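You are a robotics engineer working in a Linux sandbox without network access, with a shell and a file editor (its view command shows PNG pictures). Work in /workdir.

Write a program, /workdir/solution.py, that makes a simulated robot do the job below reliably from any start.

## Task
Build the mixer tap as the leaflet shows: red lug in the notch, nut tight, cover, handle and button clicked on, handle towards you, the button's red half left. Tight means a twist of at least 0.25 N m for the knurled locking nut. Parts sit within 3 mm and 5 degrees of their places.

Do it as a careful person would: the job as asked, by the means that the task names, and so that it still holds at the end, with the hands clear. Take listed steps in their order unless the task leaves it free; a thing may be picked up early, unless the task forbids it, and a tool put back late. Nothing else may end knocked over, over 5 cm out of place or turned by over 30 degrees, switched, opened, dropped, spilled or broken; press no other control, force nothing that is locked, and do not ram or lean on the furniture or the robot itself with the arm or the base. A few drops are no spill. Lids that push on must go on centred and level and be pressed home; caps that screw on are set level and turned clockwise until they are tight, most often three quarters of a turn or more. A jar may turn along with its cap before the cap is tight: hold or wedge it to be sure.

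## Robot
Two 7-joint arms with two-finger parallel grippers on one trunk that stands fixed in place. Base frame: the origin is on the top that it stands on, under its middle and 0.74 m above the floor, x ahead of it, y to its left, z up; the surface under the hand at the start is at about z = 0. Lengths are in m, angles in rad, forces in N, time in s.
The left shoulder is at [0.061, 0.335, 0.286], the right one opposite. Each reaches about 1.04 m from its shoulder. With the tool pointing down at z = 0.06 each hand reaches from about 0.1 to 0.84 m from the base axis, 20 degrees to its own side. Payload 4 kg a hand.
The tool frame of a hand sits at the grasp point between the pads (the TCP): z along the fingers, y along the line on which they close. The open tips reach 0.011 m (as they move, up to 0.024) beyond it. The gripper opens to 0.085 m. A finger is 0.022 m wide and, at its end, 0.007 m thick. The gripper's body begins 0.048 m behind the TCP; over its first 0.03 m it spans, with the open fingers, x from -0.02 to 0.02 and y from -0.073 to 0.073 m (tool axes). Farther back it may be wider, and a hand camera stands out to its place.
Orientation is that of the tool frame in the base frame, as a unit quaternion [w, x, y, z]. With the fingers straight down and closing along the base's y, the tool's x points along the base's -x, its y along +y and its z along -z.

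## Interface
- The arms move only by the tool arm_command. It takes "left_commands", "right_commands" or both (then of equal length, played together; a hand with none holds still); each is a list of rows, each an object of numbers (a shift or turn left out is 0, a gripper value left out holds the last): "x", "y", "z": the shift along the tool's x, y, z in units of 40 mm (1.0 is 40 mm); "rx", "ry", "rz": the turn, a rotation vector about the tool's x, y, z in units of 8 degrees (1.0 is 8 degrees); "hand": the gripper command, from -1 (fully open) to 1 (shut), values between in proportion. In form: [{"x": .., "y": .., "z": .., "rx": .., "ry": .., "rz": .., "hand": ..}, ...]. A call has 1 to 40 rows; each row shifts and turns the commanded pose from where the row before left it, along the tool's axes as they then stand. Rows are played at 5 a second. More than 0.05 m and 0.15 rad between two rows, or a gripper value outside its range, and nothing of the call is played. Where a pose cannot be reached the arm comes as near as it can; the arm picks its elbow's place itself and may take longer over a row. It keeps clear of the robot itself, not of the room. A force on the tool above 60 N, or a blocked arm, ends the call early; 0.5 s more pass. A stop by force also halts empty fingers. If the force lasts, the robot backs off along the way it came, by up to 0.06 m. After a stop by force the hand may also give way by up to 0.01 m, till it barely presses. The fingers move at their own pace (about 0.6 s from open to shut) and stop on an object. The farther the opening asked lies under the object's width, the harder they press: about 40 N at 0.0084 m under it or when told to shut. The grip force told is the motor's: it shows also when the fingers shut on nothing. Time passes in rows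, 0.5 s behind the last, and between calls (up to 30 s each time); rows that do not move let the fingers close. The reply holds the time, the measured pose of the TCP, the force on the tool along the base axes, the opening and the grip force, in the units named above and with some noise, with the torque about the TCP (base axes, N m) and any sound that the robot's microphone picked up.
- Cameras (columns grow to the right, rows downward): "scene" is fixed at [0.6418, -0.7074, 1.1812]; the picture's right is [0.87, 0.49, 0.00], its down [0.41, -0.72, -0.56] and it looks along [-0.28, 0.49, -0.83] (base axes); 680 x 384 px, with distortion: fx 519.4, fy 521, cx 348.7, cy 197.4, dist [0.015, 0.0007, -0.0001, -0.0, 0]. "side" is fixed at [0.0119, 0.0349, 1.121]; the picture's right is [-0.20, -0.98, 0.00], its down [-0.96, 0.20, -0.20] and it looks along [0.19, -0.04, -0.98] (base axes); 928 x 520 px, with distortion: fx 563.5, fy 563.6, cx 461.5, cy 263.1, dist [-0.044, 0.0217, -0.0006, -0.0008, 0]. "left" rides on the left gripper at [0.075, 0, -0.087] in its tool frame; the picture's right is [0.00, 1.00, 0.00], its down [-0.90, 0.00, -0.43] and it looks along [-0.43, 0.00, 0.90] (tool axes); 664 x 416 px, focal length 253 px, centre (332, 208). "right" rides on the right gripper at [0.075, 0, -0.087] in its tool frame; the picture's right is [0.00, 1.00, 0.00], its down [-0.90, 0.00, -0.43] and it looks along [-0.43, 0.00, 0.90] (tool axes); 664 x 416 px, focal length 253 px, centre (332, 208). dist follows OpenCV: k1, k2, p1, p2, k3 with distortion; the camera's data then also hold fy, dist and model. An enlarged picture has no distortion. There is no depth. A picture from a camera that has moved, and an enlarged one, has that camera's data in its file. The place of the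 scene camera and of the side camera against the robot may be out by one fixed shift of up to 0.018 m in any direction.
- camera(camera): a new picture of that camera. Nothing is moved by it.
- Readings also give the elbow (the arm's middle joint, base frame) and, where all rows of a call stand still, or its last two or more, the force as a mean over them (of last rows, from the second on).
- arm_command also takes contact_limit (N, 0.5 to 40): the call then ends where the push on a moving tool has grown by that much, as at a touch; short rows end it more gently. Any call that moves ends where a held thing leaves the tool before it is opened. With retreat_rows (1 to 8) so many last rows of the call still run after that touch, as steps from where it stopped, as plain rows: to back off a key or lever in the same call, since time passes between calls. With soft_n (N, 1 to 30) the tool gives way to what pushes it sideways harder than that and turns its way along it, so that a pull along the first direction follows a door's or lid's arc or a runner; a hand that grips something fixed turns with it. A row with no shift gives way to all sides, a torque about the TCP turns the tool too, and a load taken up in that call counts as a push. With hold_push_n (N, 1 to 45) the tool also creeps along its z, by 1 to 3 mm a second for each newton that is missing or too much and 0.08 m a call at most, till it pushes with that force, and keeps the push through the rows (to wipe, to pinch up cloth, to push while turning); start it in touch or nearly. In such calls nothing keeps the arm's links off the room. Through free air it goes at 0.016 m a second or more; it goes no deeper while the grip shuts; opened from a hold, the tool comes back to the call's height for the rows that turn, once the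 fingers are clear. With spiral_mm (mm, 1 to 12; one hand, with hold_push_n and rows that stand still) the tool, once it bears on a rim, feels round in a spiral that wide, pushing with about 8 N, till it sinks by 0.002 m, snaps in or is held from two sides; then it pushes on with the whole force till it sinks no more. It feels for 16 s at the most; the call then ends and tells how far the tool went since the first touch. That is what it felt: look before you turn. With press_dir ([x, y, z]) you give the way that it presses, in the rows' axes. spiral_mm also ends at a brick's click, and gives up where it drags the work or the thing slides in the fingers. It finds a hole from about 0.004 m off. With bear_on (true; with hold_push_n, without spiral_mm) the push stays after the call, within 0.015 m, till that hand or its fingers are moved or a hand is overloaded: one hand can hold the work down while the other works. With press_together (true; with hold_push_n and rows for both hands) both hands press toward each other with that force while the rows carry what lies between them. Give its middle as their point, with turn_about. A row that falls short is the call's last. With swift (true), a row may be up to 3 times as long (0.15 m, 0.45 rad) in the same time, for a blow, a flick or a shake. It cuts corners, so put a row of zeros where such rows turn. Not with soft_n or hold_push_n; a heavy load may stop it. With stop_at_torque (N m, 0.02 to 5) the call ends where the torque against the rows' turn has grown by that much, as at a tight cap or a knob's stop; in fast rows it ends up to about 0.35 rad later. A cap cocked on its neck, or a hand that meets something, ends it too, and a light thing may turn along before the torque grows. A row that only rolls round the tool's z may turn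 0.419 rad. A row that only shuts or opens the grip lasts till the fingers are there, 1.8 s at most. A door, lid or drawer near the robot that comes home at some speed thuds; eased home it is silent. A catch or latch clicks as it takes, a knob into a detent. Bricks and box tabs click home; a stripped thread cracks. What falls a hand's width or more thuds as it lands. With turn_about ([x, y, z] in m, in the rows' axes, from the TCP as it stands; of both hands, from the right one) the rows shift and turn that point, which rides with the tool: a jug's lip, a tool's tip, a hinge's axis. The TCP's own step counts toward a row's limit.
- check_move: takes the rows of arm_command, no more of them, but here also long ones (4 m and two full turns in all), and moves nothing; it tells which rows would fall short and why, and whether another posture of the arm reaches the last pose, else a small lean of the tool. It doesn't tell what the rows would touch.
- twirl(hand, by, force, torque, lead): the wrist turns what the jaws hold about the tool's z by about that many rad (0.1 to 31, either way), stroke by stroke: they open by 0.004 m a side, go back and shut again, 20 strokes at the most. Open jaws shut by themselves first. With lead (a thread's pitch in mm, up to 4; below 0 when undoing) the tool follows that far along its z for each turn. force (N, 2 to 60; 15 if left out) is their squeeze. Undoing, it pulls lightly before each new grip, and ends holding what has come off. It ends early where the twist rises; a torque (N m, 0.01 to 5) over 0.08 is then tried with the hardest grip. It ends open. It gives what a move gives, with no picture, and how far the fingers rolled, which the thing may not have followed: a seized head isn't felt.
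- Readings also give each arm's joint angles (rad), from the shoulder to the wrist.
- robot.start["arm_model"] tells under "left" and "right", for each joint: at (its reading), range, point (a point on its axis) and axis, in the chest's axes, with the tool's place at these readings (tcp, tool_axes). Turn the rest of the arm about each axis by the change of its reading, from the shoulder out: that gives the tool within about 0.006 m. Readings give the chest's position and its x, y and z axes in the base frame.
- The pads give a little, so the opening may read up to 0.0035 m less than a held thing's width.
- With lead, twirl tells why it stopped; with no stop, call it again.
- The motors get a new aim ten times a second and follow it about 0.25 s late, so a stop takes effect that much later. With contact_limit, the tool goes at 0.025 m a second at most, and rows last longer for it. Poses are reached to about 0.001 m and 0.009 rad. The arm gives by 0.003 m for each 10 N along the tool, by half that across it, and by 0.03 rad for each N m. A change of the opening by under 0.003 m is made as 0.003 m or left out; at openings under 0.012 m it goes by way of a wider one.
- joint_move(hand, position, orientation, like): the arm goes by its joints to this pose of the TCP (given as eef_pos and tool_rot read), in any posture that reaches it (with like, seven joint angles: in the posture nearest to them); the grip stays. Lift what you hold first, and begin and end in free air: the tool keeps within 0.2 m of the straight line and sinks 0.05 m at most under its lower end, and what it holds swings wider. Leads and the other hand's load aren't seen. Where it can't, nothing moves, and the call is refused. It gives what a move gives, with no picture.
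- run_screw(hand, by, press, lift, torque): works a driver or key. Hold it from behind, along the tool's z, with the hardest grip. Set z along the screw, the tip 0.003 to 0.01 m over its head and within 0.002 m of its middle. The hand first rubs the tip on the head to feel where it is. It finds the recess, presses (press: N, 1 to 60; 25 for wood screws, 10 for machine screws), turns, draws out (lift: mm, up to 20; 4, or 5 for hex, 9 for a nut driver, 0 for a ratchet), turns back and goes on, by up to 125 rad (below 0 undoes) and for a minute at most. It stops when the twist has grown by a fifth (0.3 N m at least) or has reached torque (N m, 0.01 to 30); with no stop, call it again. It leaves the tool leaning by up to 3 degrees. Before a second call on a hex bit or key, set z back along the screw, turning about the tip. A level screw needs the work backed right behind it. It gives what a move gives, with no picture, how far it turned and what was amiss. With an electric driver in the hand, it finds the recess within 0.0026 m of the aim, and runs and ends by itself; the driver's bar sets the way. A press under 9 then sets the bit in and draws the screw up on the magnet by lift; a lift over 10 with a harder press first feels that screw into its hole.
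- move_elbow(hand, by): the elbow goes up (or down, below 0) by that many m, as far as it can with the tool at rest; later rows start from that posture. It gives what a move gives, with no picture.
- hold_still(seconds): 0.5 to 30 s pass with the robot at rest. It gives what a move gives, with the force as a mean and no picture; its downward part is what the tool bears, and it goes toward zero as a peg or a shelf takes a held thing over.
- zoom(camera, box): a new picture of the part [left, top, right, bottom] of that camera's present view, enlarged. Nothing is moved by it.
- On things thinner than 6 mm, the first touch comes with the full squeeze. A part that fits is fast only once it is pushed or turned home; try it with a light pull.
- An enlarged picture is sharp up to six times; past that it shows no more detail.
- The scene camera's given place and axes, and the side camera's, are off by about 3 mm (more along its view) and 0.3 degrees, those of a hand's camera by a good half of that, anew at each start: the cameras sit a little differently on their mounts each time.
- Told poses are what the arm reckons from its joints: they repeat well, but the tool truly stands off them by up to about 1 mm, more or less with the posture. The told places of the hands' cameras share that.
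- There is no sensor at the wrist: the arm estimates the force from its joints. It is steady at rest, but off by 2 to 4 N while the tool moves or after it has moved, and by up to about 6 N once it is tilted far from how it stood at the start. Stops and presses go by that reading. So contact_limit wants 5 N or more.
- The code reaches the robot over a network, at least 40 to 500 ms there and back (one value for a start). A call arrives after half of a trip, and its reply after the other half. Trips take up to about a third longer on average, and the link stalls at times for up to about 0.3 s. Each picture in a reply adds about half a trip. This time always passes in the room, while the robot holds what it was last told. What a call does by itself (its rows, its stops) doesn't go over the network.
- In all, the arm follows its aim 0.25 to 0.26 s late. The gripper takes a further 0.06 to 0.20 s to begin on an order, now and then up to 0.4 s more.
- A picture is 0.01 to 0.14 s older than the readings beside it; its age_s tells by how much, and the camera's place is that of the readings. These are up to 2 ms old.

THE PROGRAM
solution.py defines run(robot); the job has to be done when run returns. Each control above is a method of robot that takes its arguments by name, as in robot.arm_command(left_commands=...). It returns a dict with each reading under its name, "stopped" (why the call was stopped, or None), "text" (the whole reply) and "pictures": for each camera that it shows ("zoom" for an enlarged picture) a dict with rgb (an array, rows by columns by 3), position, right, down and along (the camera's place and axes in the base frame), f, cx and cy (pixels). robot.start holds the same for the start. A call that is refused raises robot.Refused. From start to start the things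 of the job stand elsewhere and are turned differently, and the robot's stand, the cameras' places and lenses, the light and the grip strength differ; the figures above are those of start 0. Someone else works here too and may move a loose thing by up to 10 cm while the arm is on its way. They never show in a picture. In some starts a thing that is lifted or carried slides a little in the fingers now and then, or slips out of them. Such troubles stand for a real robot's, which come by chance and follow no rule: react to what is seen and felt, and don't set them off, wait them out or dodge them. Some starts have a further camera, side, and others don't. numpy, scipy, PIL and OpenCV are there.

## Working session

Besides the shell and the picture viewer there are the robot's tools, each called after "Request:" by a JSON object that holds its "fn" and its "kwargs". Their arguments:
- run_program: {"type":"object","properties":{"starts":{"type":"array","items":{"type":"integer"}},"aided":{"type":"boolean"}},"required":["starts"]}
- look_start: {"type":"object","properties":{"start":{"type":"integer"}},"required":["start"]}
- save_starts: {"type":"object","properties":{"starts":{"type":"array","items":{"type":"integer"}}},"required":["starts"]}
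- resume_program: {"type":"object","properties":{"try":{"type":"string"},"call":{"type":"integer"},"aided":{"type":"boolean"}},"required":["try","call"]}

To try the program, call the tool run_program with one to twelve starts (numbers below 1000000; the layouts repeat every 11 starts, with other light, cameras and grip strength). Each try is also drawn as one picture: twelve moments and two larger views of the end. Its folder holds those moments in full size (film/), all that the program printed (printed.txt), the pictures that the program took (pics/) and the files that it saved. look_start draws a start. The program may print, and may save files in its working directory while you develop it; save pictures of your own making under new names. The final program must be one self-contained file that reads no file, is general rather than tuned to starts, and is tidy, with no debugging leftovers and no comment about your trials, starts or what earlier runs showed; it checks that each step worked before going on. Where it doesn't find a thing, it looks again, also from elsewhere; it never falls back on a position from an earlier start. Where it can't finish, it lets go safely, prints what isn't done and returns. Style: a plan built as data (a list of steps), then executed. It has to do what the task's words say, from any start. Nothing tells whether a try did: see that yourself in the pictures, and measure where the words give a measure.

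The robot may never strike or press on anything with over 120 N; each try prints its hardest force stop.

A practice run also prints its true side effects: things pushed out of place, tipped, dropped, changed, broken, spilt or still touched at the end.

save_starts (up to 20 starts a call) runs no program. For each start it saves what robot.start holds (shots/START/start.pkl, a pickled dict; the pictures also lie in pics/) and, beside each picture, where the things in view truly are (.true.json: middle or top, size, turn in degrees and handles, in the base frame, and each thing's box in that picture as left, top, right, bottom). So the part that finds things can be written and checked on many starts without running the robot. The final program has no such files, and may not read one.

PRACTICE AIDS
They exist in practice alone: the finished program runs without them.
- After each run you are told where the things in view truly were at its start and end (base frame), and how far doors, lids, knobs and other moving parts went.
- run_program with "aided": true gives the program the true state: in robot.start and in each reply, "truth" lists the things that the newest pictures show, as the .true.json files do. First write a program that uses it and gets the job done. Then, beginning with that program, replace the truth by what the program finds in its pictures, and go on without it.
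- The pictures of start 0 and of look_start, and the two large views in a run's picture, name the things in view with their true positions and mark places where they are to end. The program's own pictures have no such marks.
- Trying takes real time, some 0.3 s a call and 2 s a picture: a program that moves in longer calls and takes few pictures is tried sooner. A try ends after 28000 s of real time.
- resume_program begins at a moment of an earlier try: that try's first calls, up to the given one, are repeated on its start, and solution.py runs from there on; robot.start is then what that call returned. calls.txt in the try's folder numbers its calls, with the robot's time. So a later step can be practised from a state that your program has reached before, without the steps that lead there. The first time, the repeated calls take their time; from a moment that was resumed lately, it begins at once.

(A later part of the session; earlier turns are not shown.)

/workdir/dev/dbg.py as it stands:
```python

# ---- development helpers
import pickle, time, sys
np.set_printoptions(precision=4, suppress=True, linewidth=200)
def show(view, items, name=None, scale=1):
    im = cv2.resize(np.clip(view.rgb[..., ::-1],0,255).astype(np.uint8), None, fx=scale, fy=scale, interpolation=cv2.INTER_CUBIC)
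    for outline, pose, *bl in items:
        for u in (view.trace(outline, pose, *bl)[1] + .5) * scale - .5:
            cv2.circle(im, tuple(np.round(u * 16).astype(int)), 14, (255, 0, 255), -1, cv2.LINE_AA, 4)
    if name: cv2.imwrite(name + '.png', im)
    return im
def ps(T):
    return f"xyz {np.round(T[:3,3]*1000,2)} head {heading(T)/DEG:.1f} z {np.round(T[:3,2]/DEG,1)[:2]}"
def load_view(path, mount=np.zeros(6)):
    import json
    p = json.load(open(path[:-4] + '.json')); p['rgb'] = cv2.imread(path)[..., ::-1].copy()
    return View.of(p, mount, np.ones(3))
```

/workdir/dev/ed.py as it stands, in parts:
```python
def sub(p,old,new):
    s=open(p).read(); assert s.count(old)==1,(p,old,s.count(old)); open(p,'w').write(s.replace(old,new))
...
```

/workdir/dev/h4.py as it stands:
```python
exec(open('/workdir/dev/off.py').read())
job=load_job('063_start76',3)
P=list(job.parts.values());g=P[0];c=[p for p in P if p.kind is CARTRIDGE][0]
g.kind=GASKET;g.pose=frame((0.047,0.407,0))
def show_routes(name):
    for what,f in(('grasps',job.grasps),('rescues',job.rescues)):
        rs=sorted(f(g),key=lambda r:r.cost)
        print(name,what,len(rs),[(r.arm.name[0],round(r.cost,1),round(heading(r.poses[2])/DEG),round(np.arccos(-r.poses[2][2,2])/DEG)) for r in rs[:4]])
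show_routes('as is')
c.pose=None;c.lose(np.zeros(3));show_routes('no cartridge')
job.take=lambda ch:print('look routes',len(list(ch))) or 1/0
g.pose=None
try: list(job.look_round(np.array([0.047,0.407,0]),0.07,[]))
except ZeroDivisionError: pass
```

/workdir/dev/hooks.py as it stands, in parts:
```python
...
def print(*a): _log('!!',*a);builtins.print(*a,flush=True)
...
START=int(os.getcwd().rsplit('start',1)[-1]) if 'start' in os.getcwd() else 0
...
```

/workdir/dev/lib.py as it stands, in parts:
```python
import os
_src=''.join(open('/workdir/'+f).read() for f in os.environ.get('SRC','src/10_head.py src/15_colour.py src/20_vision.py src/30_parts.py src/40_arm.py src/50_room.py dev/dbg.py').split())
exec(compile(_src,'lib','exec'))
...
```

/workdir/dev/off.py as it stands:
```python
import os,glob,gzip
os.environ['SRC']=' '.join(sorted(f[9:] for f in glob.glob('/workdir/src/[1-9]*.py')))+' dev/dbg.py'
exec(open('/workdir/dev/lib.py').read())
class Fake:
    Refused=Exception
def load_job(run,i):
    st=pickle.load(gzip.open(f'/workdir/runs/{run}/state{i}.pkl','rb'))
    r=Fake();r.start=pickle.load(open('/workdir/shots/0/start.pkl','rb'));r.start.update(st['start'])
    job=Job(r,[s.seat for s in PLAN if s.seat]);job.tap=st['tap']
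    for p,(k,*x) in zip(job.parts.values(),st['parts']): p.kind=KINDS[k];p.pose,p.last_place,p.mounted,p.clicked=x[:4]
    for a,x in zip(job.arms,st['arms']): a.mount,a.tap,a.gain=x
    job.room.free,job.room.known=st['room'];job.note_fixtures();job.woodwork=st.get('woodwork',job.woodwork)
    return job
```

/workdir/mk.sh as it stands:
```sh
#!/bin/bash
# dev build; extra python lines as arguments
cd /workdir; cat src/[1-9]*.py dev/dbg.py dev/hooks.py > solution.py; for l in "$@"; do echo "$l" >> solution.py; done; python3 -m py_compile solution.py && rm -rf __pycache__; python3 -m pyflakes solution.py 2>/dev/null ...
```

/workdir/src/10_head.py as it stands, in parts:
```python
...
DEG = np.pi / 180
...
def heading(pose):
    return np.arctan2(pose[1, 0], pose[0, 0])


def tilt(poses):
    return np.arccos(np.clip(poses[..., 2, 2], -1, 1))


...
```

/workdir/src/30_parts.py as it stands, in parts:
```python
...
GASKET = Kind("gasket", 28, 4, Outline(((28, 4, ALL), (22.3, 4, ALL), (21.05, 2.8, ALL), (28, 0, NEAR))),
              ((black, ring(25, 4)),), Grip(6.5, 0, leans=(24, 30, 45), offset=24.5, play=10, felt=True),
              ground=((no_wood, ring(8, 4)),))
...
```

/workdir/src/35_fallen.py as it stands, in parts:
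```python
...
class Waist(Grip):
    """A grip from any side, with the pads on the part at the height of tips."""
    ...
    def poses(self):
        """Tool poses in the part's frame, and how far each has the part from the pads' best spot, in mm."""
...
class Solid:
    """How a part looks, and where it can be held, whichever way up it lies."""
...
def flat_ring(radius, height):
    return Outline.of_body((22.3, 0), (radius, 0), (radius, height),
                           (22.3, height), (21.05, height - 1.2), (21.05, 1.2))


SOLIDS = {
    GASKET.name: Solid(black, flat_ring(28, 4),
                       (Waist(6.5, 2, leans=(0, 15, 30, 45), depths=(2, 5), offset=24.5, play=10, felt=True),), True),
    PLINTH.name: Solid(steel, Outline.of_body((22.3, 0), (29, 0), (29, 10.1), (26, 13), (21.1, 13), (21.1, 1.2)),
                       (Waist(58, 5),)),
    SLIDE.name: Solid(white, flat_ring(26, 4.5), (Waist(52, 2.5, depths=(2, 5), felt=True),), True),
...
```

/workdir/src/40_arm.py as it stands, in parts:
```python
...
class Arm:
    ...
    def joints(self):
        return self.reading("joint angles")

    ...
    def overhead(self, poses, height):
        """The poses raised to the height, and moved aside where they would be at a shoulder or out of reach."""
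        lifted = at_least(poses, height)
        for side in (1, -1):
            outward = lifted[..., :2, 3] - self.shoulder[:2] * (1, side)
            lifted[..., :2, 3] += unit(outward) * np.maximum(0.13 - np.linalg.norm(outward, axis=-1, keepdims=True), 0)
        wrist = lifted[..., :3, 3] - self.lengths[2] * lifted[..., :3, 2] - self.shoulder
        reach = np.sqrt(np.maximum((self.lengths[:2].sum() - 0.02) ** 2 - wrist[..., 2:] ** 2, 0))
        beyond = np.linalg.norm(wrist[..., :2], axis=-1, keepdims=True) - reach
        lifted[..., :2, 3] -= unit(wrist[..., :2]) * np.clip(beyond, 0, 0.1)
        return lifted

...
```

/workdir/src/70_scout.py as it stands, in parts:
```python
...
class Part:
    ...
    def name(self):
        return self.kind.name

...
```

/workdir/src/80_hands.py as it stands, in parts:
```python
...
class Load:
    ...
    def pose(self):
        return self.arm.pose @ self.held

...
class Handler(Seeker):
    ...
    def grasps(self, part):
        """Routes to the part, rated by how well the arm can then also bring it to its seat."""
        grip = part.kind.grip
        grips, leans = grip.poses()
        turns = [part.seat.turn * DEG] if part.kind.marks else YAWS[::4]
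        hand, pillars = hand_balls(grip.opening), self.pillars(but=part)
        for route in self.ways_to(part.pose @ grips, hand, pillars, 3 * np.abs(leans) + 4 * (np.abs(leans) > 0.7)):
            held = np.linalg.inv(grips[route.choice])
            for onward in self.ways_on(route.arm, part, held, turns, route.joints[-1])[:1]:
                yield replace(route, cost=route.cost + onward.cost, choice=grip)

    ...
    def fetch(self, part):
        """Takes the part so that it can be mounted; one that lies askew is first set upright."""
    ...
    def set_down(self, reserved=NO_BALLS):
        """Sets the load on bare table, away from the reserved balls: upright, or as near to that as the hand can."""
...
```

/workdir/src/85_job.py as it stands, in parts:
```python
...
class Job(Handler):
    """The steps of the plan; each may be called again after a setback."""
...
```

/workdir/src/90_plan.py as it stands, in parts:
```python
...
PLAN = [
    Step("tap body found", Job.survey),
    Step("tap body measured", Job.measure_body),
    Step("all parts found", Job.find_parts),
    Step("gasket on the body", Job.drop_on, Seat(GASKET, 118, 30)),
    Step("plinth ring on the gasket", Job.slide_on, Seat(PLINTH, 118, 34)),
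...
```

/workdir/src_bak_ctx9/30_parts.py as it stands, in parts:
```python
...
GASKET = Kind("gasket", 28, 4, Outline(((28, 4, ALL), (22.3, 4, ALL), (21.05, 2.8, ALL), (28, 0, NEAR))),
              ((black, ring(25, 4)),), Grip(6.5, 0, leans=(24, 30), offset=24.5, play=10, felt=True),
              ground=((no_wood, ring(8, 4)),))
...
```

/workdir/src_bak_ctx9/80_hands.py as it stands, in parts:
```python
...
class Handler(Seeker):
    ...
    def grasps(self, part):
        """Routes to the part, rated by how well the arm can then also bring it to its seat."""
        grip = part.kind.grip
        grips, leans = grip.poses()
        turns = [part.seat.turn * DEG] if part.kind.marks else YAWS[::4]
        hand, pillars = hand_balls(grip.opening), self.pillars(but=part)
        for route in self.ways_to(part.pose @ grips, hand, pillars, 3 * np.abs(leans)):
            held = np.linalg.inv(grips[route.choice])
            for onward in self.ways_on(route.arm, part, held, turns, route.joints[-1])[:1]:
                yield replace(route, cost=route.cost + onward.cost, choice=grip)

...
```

```bash
cd /workdir; sed -n '/=== 3/,/lying/p' runs/063_start78/log.txt | cut -c1-150; cat > dev/h8.py <<'E'
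exec(open('/workdir/dev/off.py').read())
for run in sys.argv[1:]:
    job=load_job(run,3)
    g=list(job.parts.values())[0];print(run,np.round(g.pose[:3,3]*1000))
    rs=sorted(job.grasps(g),key=lambda r:r.cost)
    print(len(rs))
    for r in rs[:32]: print('  ',r.arm.name[0],round(r.cost,1),round(heading(r.poses[2])/DEG),round(tilt(-r.poses[2])/DEG),np.round(r.poses[[0,2,3],:2,3]*1000).tolist(),np.round(r.joints[2][:3],2))
E
python3 dev/h8.py 064_start89; grep -n "=== [0-9]* gasket" -A12 runs/0[3-5]*_start{1,12,23,34,45,56,67}/log.txt 2>/dev/null | grep -E "take|CHECK" | cut -c1-140 | head -30
```

```text
=== 3 gasket on the body (call 69, t 91, real 119)
   #70 t93 r arm_c2  p[206.7 -52.7 290.3] F[ 0.7 -0.7  0.4] w85.3 
   #71 t106 l joint0  p[ 89.3 497.2 370.1] F[ 1.5  0.  -2.1] w85.3 
   #73 t109 r joint0  p[201.  310.1 289.8] F[ 0.3 -1.5  0.9] w85.3 
  take right cost 2.25 yaw 111 lean 24 swivel -0.00
   #75 t111 r arm_c1 [0.61] p[201.  310.  289.9] F[-0.1 -1.6  1.2] w16.4 
   #76 t113 r arm_c6  p[201.5 310.6 104.4] F[ 0.  -1.3  2. ] w16.4 
    f011_lying_gasket q 0.00 xyz [165.78 332.14  -0.04] head -84.0 z [-0.  0.] | d [-1.3  0.7  0.1] 0.0deg
064_start89 [165. 332.  14.]
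15
   r 2.3 111 24 [[199.0, 311.0], [189.0, 337.0], [190.0, 337.0]] [ 1.26  0.95 -0.  ]
   r 2.4 96 24 [[193.0, 302.0], [190.0, 331.0], [190.0, 331.0]] [ 1.31  0.91 -0.  ]
   r 2.6 111 30 [[202.0, 303.0], [190.0, 336.0], [190.0, 336.0]] [ 1.23  0.93 -0.  ]
   r 2.6 96 30 [[193.0, 295.0], [190.0, 329.0], [190.0, 329.0]] [ 1.29  0.89 -0.  ]
   r 2.6 81 24 [[185.0, 296.0], [189.0, 324.0], [190.0, 324.0]] [ 1.37  0.88 -0.  ]
   r 3.1 81 30 [[183.0, 288.0], [188.0, 323.0], [190.0, 323.0]] [ 1.37  0.87 -0.  ]
   r 3.3 -69 30 [[178.0, 276.0], [144.0, 318.0], [189.0, 312.0]] [ 1.3   0.88 -0.  ]
   r 4.1 -69 24 [[181.0, 282.0], [143.0, 320.0], [189.0, 314.0]] [ 1.33  0.9  -0.  ]
   l 8.6 81 45 [[198.0, 385.0], [190.0, 337.0], [190.0, 337.0]] [-0.93  0.83  0.  ]
   r 8.8 -69 45 [[171.0, 263.0], [145.0, 315.0], [188.0, 307.0]] [ 0.68  1.15 -0.9 ]
   r 9.1 111 45 [[209.0, 286.0], [191.0, 332.0], [191.0, 332.0]] [ 0.87  1.01 -0.45]
   l 9.1 -69 45 [[172.0, 263.0], [145.0, 315.0], [188.0, 307.0]] [0.93 0.83 0.  ]
   l 9.9 111 45 [[209.0, 286.0], [191.0, 332.0], [191.0, 332.0]] [1.1  0.88 0.45]
   r 10.6 -84 45 [[167.0, 257.0], [141.0, 320.0], [189.0, 315.0]] [ 1.04  0.95 -0.45]
   l 10.7 -99 45 [[166.0, 405.0], [142.0, 344.0], [188.0, 352.0]] [-1.44  0.9  -0.45]
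runs/054_start1/log.txt-36-    CHECK right hand would fall short: row 4 (row 4: the arm would meet the other arm; short by 0.073 m and 0.0 r
runs/054_start1/log.txt-38-    CHECK right hand would fall short: row 4 (row 4: the arm would meet the other arm; short by 0.026 m and 0.0 r
runs/054_start1/log.txt-41-    CHECK right hand would fall short: row 2, 3, 4 (row 2: the arm would meet the other arm; short by 0.18 m and 
runs/055_start12/log.txt-44-    CHECK right hand would fall short: row 4 (row 4: the arm would meet the other arm; short by 0.07 m and 0.0 r
runs/055_start12/log.txt-46-    CHECK right hand would fall short: row 4 (row 4: the arm would meet the other arm; short by 0.1 m and 0.0 ra
runs/055_start12/log.txt-48-  take right cost 2.61 yaw 111 lean 30 swivel -0.00
runs/031_start23/log.txt-55-    CHECK right hand would fall short: row 2, 3, 4 (row 2: the arm would meet the other arm; short by 0.156 m an
runs/031_start23/log.txt-58-    CHECK right hand would fall short: row 2, 3, 4 (row 2: the arm would meet the other arm; short by 0.167 m an
runs/031_start23/log.txt-63-  take right cost 2.52 yaw 124 lean 8 swivel -0.00
runs/033_start34/log.txt-55-    CHECK right hand would fall short: row 2, 3, 4 (row 2: the arm would meet the other arm; short by 0.183 m an
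runs/033_start34/log.txt-59-    CHECK right hand would fall short: row 2, 3, 4 (row 2: the arm would meet the other arm; short by 0.183 m an
runs/033_start34/log.txt-62-    CHECK right hand would fall short: row 2, 3, 4 (row 2: the arm would meet the other arm; short by 0.175 m an
runs/034_start45/log.txt-38-    CHECK right hand would fall short: row 2, 3, 4 (row 2: the arm would meet the other arm; short by 0.181 m an
runs/034_start45/log.txt-41-    CHECK right hand would fall short: row 2, 3, 4 (row 2: the arm would meet the other arm; short by 0.174 m an
runs/034_start45/log.txt-44-    CHECK right hand would fall short: row 2, 3, 4 (row 2: the arm would meet the other arm; short by 0.183 m an
runs/038_start45/log.txt-38-    CHECK right hand would fall short: row 2, 3, 4 (row 2: the arm would meet the other arm; short by 0.181 m an
runs/038_start45/log.txt-41-    CHECK right hand would fall short: row 2, 3, 4 (row 2: the arm would meet the other arm; short by 0.174 m an
runs/038_start45/log.txt-44-    CHECK right hand would fall short: row 2, 3, 4 (row 2: the arm would meet the other arm; short by 0.183 m an
runs/040_start45/log.txt-38-    CHECK right hand would fall short: row 2, 3, 4 (row 2: the arm would meet the other arm; short by 0.181 m an
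runs/040_start45/log.txt-41-    CHECK right hand would fall short: row 2, 3, 4 (row 2: the arm would meet the other arm; short by 0.174 m an
runs/040_start45/log.txt-44-    CHECK right hand would fall short: row 2, 3, 4 (row 2: the arm would meet the other arm; short by 0.183 m an
runs/045_start45/log.txt-38-  take right cost 4.44 yaw 109 lean 30 swivel -0.00
runs/046_start56/log.txt-55-    CHECK right hand would fall short: row 4 (row 4: the arm would meet the other arm; short by 0.069 m and 0.0 
runs/046_start56/log.txt-57-    CHECK right hand would fall short: row 4 (row 4: the arm would meet the other arm; short by 0.097 m and 0.0 
runs/046_start56/log.txt-59-  take right cost 3.99 yaw 111 lean 30 swivel -0.00
runs/058_start67/log.txt-44-  take right cost 2.31 yaw 111 lean 24 swivel -0.00
```

```bash
cd /workdir; python3 - <<'E'
exec(open('dev/ed.py').read())
sub('src/30_parts.py','leans=(24, 30, 45), offset=24.5','leans=(24, 30), offset=24.5')
sub('src/80_hands.py','hand, pillars, 3 * np.abs(leans) + 4 * (np.abs(leans) > 0.7)):','hand, pillars, 3 * np.abs(leans)):')
sub('src/35_fallen.py','''    GASKET.name: Solid(black, flat_ring(28, 4),
                       (Waist(6.5, 2, leans=(0, 15, 30, 45), depths=(2, 5), offset=24.5, play=10, felt=True),), True),
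''','''    GASKET.name: Solid(black, flat_ring(28, 4),
                       (Waist(6.5, 2, leans=(0, 15, 30, 45), depths=(1, 2, 5), offset=24.5, play=10, felt=True),),
                       True),
''')
sub('src/40_arm.py','np.maximum(0.13 - np','np.maximum(0.17 - np')
E
python3 dev/h4.py; python3 dev/h5.py "[0,2,9]"; python3 dev/h8.py 064_start89; ./mk.sh "STOP=4"
```

```text
as is grasps 0 []
as is rescues 2 [('l', np.float64(9.6), -60, 45), ('l', np.float64(11.5), -45, 45)]
no cartridge grasps 0 []
no cartridge rescues 9 [('l', np.float64(3.8), -105, 45), ('l', np.float64(3.8), -90, 45), ('l', np.float64(3.9), -120, 45), ('l', np.float64(5.0), -135, 45)]
look routes 85
['gasket', 'slide ring', 'button']
shoulder [-135, -90, -45, 0, 45, 90, 135]
75 GGGL GGGL GGGL GGGL GrrL rrrL rrrL
90 GGGL GGGL GGGL GGGL GrGL GrrL GrrL
110 GGGL GGGL GGGL GGGL GrGL GrrL GrGL
135 GGGL GGGL GGGL GGGL GGGL GGGL GGGL
mast [-90, -45, 0, 45, 90]
80 GGGL GGGL GGGL GGGL GGGL
100 GGGL GGGL GGGL GGGL GGGL
125 GGGL GGGL GGGL GGGL GGGL
064_start89 [165. 332.  14.]
8
   r 2.3 111 24 [[228.0, 306.0], [189.0, 337.0], [230.0, 339.0]] [ 1.26  0.95 -0.  ]
   r 2.3 96 24 [[226.0, 295.0], [190.0, 331.0], [230.0, 331.0]] [ 1.31  0.91 -0.  ]
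   r 2.6 111 30 [[227.0, 299.0], [190.0, 336.0], [230.0, 338.0]] [ 1.23  0.93 -0.  ]
   r 2.6 96 30 [[224.0, 286.0], [190.0, 329.0], [230.0, 329.0]] [ 1.29  0.89 -0.  ]
   r 2.6 81 24 [[224.0, 285.0], [189.0, 324.0], [230.0, 322.0]] [ 1.37  0.88 -0.  ]
   r 3.1 81 30 [[221.0, 276.0], [188.0, 323.0], [230.0, 321.0]] [ 1.37  0.87 -0.  ]
   r 3.3 -69 30 [[214.0, 259.0], [144.0, 318.0], [228.0, 306.0]] [ 1.3   0.88 -0.  ]
   r 4.1 -69 24 [[218.0, 267.0], [143.0, 320.0], [229.0, 308.0]] [ 1.33  0.9  -0.  ]
```

```bash
cd /workdir; cat > dev/lean45.py <<'E'
STOP=4
_drop=Job.drop_on;_ONCE=[]
def _d(job,g):
    if not _ONCE and START!=89:
        _ONCE.append(1);job.fetch(g);job.set_down();g.askew=True
        s=SOLIDS[g.name];SOLIDS[g.name]=replace(s,waists=(replace(s.waists[0],leans=(45,)),))
    _drop(job,g)
PLAN[3]=replace(PLAN[3],action=_d)
E
./mk.sh "$(cat dev/lean45.py)"
```

```text
(no output)
```

Request:
{"fn": "run_program", "kwargs": {"starts": [89,3,10]}}

```text
start 89: the program ran to its end; ended at 124 s after 99 calls; force stops 0; side effects: none; picture: runs/065_start89/film.png
truly, at the start (base frame, m): base gasket middle [0.168, 0.331, 0.016], turned -85.0 degrees; plinth ring middle [0.076, 0.202, 0.007], turned -134.0 degrees; slide ring middle [0.175, 0.245, 0.016], turned -85.0 degrees; swivel spout middle [0.372, -0.063, 0.025], turned -178.0 degrees; slide ring middle [0.183, 0.16, 0.016], turned -85.0 degrees; valve cartridge middle [0.252, 0.268, 0.036], turned -156.0 degrees; knurled locking nut middle [0.305, 0.116, 0.008], turned -144.0 degrees; dome cover middle [0.296, -0.397, 0.012], turned -138.0 degrees; tap handle middle [0.18, -0.289, 0.017], turned 110.0 degrees; hot and cold button middle [0.416, -0.338, 0.006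], turned -84.0 degrees; mixer tap leaflet middle [0.543, -0.056, 0.133], turned -98.0 degrees; tap carton middle [0.58, 0.42, 0.035], turned -86.0 degrees; ring rest middle [0.175, 0.245, 0.007], turned -85.0 degrees
truly, at the end (base frame, m): base gasket middle [0.205, -0.05, 0.042], turned -31.0 degrees; plinth ring middle [0.076, 0.202, 0.007], turned -134.0 degrees; slide ring middle [0.176, 0.245, 0.016], turned -84.0 degrees; swivel spout middle [0.372, -0.063, 0.025], turned -178.0 degrees; slide ring middle [0.184, 0.159, 0.016], turned -84.0 degrees; valve cartridge middle [0.252, 0.268, 0.036], turned -156.0 degrees; knurled locking nut middle [0.305, 0.116, 0.008], turned -144.0 degrees; dome cover middle [0.296, -0.397, 0.012], turned -138.0 degrees; tap handle middle [0.18, -0.289, 0.017], turned 110.0 degrees; hot and cold button middle [0.416, -0.338, 0.006], turned -84.0 degrees; ring rest middle [0.176, 0.244, 0.007], turned -84.0 degrees; mixer tap leaflet middle [0.543, -0.056, 0.133], turned -98.0 degrees; prop block middle [0.175, -0.373, 0.017], turned -90.0 degrees
The tap is built.

start 3: the program ran to its end; ended at 385 s after 196 calls; force stops 0; side effects: none; picture: runs/065_start3/film.png
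truly, at the start (base frame, m): base gasket middle [0.139, 0.23, 0.016], turned -74.0 degrees; plinth ring middle [0.397, 0.176, 0.007], turned -11.0 degrees; slide ring middle [0.163, 0.148, 0.016], turned -74.0 degrees; swivel spout middle [0.17, -0.101, 0.036], turned 37.0 degrees; slide ring middle [0.187, 0.065, 0.016], turned -74.0 degrees; valve cartridge middle [0.366, -0.124, 0.036], turned 90.0 degrees; knurled locking nut middle [0.433, 0.277, 0.008], turned 148.0 degrees; dome cover middle [0.415, -0.37, 0.012], turned -163.0 degrees; tap handle middle [0.293, -0.286, 0.017], turned -90.0 degrees; hot and cold button middle [0.393, -0.281, 0.006], turned 3.0 degrees; tap carton middle [0.63, 0.37, 0.035], turned -86.0 degrees; mixer tap leaflet middle [0.572, -0.181, 0.133], turned -91.0 degrees; ring rest middle [0.163, 0.148, 0.007], turned -74.0 degrees
truly, at the end (base frame, m): base gasket middle [0.255, -0.101, 0.032], turned 176.0 degrees; plinth ring middle [0.397, 0.176, 0.007], turned -11.0 degrees; slide ring middle [0.161, 0.148, 0.016], turned -73.0 degrees; swivel spout middle [0.17, -0.101, 0.036], turned 37.0 degrees; slide ring middle [0.186, 0.066, 0.016], turned -73.0 degrees; valve cartridge middle [0.366, -0.124, 0.036], turned 90.0 degrees; knurled locking nut middle [0.433, 0.277, 0.008], turned 148.0 degrees; dome cover middle [0.415, -0.37, 0.012], turned -163.0 degrees; tap handle middle [0.293, -0.286, 0.017], turned -90.0 degrees; hot and cold button middle [0.393, -0.281, 0.006], turned 3.0 degrees; ring rest middle [0.162, 0.148, 0.007], turned -73.0 degrees; mixer tap leaflet middle [0.572, -0.181, 0.133], turned -91.0 degrees; prop block middle [0.225, -0.423, 0.017], turned -90.0 degrees
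The tap is built.

start 10: the program ran to its end; ended at 370 s after 222 calls; force stops 0; side effects: none; picture: runs/065_start10/film.png
truly, at the start (base frame, m): base gasket middle [0.255, 0.562, 0.016], turned -58.0 degrees; plinth ring middle [0.407, 0.288, 0.007], turned 74.0 degrees; slide ring middle [0.3, 0.489, 0.016], turned -58.0 degrees; swivel spout middle [0.195, 0.16, 0.036], turned 25.0 degrees; slide ring middle [0.344, 0.416, 0.016], turned -58.0 degrees; valve cartridge middle [0.073, 0.448, 0.036], turned -72.0 degrees; knurled locking nut middle [0.051, 0.224, 0.008], turned 114.0 degrees; dome cover middle [0.289, 0.01, 0.012], turned 171.0 degrees; tap handle middle [0.391, 0.168, 0.017], turned 129.0 degrees; hot and cold button middle [0.419, 0.073, 0.006], turned -150.0 degrees; mixer tap leaflet middle [0.566, 0.234, 0.133], turned -91.0 degrees; prop block middle [0.225, -0.123, 0.017], turned -90.0 degrees; ring rest middle [0.3, 0.489, 0.007], turned -58.0 degrees; tap carton middle [0.63, 0.67, 0.035], turned -86.0 degrees
truly, at the end (base frame, m): base gasket middle [0.255, 0.201, 0.032], turned 109.0 degrees; plinth ring middle [0.407, 0.288, 0.007], turned 74.0 degrees; slide ring middle [0.301, 0.491, 0.016], turned -59.0 degrees; swivel spout middle [0.195, 0.16, 0.036], turned 25.0 degrees; slide ring middle [0.345, 0.417, 0.016], turned -59.0 degrees; valve cartridge middle [0.073, 0.448, 0.036], turned -72.0 degrees; knurled locking nut middle [0.051, 0.224, 0.008], turned 114.0 degrees; dome cover middle [0.289, 0.01, 0.012], turned 171.0 degrees; tap handle middle [0.391, 0.168, 0.017], turned 129.0 degrees; hot and cold button middle [0.419, 0.073, 0.006], turned -150.0 degrees; mixer tap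 leaflet middle [0.566, 0.234, 0.133], turned -91.0 degrees; ring rest middle [0.301, 0.491, 0.007], turned -59.0 degrees; prop block middle [0.225, -0.123, 0.017], turned -90.0 degrees
gasket on the body: the part slipped out of the fingers
The tap is built.
```

```bash
cd /workdir; for s in 89 3 10; do echo "--- $s"; sed -n '/=== 3/,/=== 4/p' runs/065_start$s/log.txt | grep -E "take|CHECK|lower|inspect|!!|set down|carried|contact|examine|slip|left the" | cut -c1-170; done
```

```text
--- 89
  take right cost 2.29 yaw 111 lean 24 swivel -0.00
   #80 t103 r arm_c6 {'contact_limit': 6} p[192.6 336.3  40.9] F[ 0.9 -0.6 -0.2] w16.5 stopped in row 6 (right hand): TOUCH
  carried, tcp z 0.162 yaw 150 lean 24
   #94 t120 r arm_c9 {'contact_limit': 6} p[215.2 -29.3 144.7] F[ 0.7 -0.3 -0.7] w6.1 stopped in row 9 (right hand): TOUCH
  lower to 115.0 -> 117.5
  inspect gasket 3.9 mm 0.0 deg
--- 3
  take right cost 2.18 yaw 123 lean 24 swivel -0.00
   #80 t124 r arm_c6 {'contact_limit': 6} p[161.  239.3  40.2] F[-0.6 -1.9  2.2] w16.3 stopped in row 6 (right hand): TOUCH
  set down at tilt 0 from 0
  carried, tcp z 0.111 yaw 105 lean 24
   #86 t136 r arm_c14 {'contact_limit': 6} p[282.5 259.6  26.8] F[ 0.1 -1.2  4.9] w6.1 
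  take right cost 2.39 yaw 90 lean 45 swivel -0.00
   #98 t154 r arm_c11 {'contact_limit': 6} p[282.8 246.6  26.9] F[ 0.2 -1.3  0.3] w16.8 
   #99 t156 r arm_c4 {'contact_limit': 6} p[282.6 246.7  24.8] F[-0.6 -1.1  1.9] w16.8 stopped in row 4 (right hand): TOUCH
  set down at tilt 0 from 0
  take right cost 0.25 yaw 90 lean 45 swivel -0.00
  carried, tcp z 0.290 yaw 90 lean 45
   #107 t169 r arm_c14 {'contact_limit': 6} p[283.4 245.4  24.4] F[-0.7 -1.3  6.9] w6.1 
  take left cost 0.23 yaw 45 lean 0 swivel 0.00
  take right cost -0.80 yaw -145 lean 0 swivel -0.00
  examine 0.91 
  take right cost 1.54 yaw 119 lean 24 swivel -0.00
  take right cost 1.51 yaw 119 lean 24 swivel -0.00
  take left cost 0.23 yaw 45 lean 0 swivel 0.00
  take right cost -0.84 yaw -145 lean 0 swivel -0.00
  examine 0.89 
  take right cost 1.54 yaw -134 lean 24 swivel -0.00
   #181 t363 r arm_c6 {'contact_limit': 6} p[248.3 200.   26.2] F[-0.2  0.7  3.9] w16.8 stopped in row 6 (right hand): TOUCH
  carried, tcp z 0.202 yaw 135 lean 24
   #191 t380 r arm_c9 {'contact_limit': 6} p[272.8 -83.4 144.3] F[ 0.1 -0.4  1.4] w6.1 stopped in row 9 (right hand): TOUCH
  lower to 115.0 -> 117.7
  inspect gasket 0.0 mm 0.0 deg
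--- 10
  take left cost 2.10 yaw 135 lean 24 swivel 0.00
   #89 t115 l arm_c6 {'contact_limit': 6} p[267.2 582.1  40.4] F[-0.7  1.8  2.3] w16.0 stopped in row 6 (left hand): TOUCH
  set down at tilt 0 from 0
  carried, tcp z 0.112 yaw 150 lean 24
   #95 t127 l arm_c14 {'contact_limit': 6} p[350.2 675.8  26.8] F[0.7 1.8 2.3] w5.9 stopped in row 14 (left hand): TOUCH
  take left cost 2.72 yaw -30 lean 45 swivel -0.45
   #105 t150 l arm_c11 {'contact_limit': 6} p[320.7 637.   26.7] F[-1.7  1.2  2.2] w16.7 
   #106 t151 l arm_c4 {'contact_limit': 6} p[320.4 636.5  25.1] F[-2.1  1.   3.1] w16.7 stopped in row 4 (left hand): TOUCH
  set down at tilt 0 from 0
  carried, tcp z 0.110 yaw -30 lean 45
   #112 t163 l arm_c14 {'contact_limit': 6} p[320.  636.5  24.8] F[-1.6  3.7  1.2] w5.9 stopped in row 14 (left hand): TOUCH
  take left cost 0.16 yaw 62 lean 0 swivel 0.00
  take left cost -1.54 yaw -160 lean 0 swivel 0.00
  examine 0.90 
  take left cost 1.53 yaw 165 lean 24 swivel 0.00
   #145 t235 l arm_c6 {'contact_limit': 6} p[336.9 679.7  26.6] F[-1.7  2.6  2.3] w16.7 stopped in row 6 (left hand): TOUCH
   #151 t244 l arm_c34  p[334.9 655.8 152.2] F[0.3 2.8 1.1] w0.0 stopped in row 6 (left hand): the held thing left the tool; the commanded pose is now the measured one
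!! gasket on the body: the part slipped out of the fingers
  take left cost 0.06 yaw 62 lean 0 swivel 0.00
  take left cost -1.53 yaw -160 lean 0 swivel 0.00
  examine 0.92 
  take left cost 1.51 yaw -170 lean 24 swivel 0.00
   #183 t311 l arm_c6 {'contact_limit': 6} p[322.3 685.1  26.6] F[-0.5  2.5  1.7] w16.7 stopped in row 6 (left hand): TOUCH
  carried, tcp z 0.202 yaw 15 lean 24
   #193 t329 l arm_c9 {'contact_limit': 6} p[262.4 179.  144.3] F[1.2 1.9 1.2] w5.9 stopped in row 9 (left hand): TOUCH
  lower to 115.0 -> 117.3
  inspect gasket 80.8 mm 0.0 deg
  take right cost 0.66 yaw -143 lean 0 swivel -0.00
  inspect gasket 80.6 mm 0.0 deg
  take right cost 0.13 yaw -150 lean 0 swivel -0.00
   #219 t368 r arm_c40 {'contact_limit': 15} p[256.  199.8  91.9] F[ 0.2  0.4 -0.3] w45.2 
  inspect gasket -0.4 mm 0.0 deg
```

```bash
cd /workdir; ./mk.sh; cat > dev/sum.sh <<'E'
#!/bin/bash
# per-run summary of retries and refusals
for r in /workdir/runs/$1_start*; do echo "$(basename $r) checks $(grep -c CHECK $r/log.txt) refused $(grep -c REFUSED $r/log.txt) tumbled $(grep -c '_tumbled' $r/log.txt) maxcost $(grep -o 'cost [0-9.]*' $r/log.txt | cut -d' ' -f2 | sort -n | tail -1) maxF $(grep -vE 'contact_limit|twirl|hold_push' $r/log.txt | grep -o 'F\[[^]]*\]' | tr -d 'F[]' | awk '{f=sqrt($1*$1+$2*$2+$3*$3); if(f>m)m=f} END{printf "%.0f",m}')"; done
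E
chmod +x dev/sum.sh; dev/sum.sh 064; rm -rf runs/0[0-4]*/pics runs/0[0-4]*/film; du -sh runs
```

```text
064_start76 checks 0 refused 0 tumbled 1 maxcost 3.05 maxF 4
064_start85 checks 0 refused 0 tumbled 1 maxcost 2.41 maxF 4
064_start86 checks 0 refused 0 tumbled 0 maxcost 2.22 maxF 6
064_start87 checks 0 refused 0 tumbled 1 maxcost 3.04 maxF 4
064_start88 checks 0 refused 0 tumbled 0 maxcost 2.16 maxF 5
064_start89 checks 7 refused 6 tumbled 3 maxcost 8.64 maxF 16
064_start90 checks 0 refused 0 tumbled 0 maxcost 2.20 maxF 4
064_start91 checks 0 refused 0 tumbled 0 maxcost 2.14 maxF 3
064_start92 checks 0 refused 0 tumbled 1 maxcost 2.33 maxF 4
17G	runs
```

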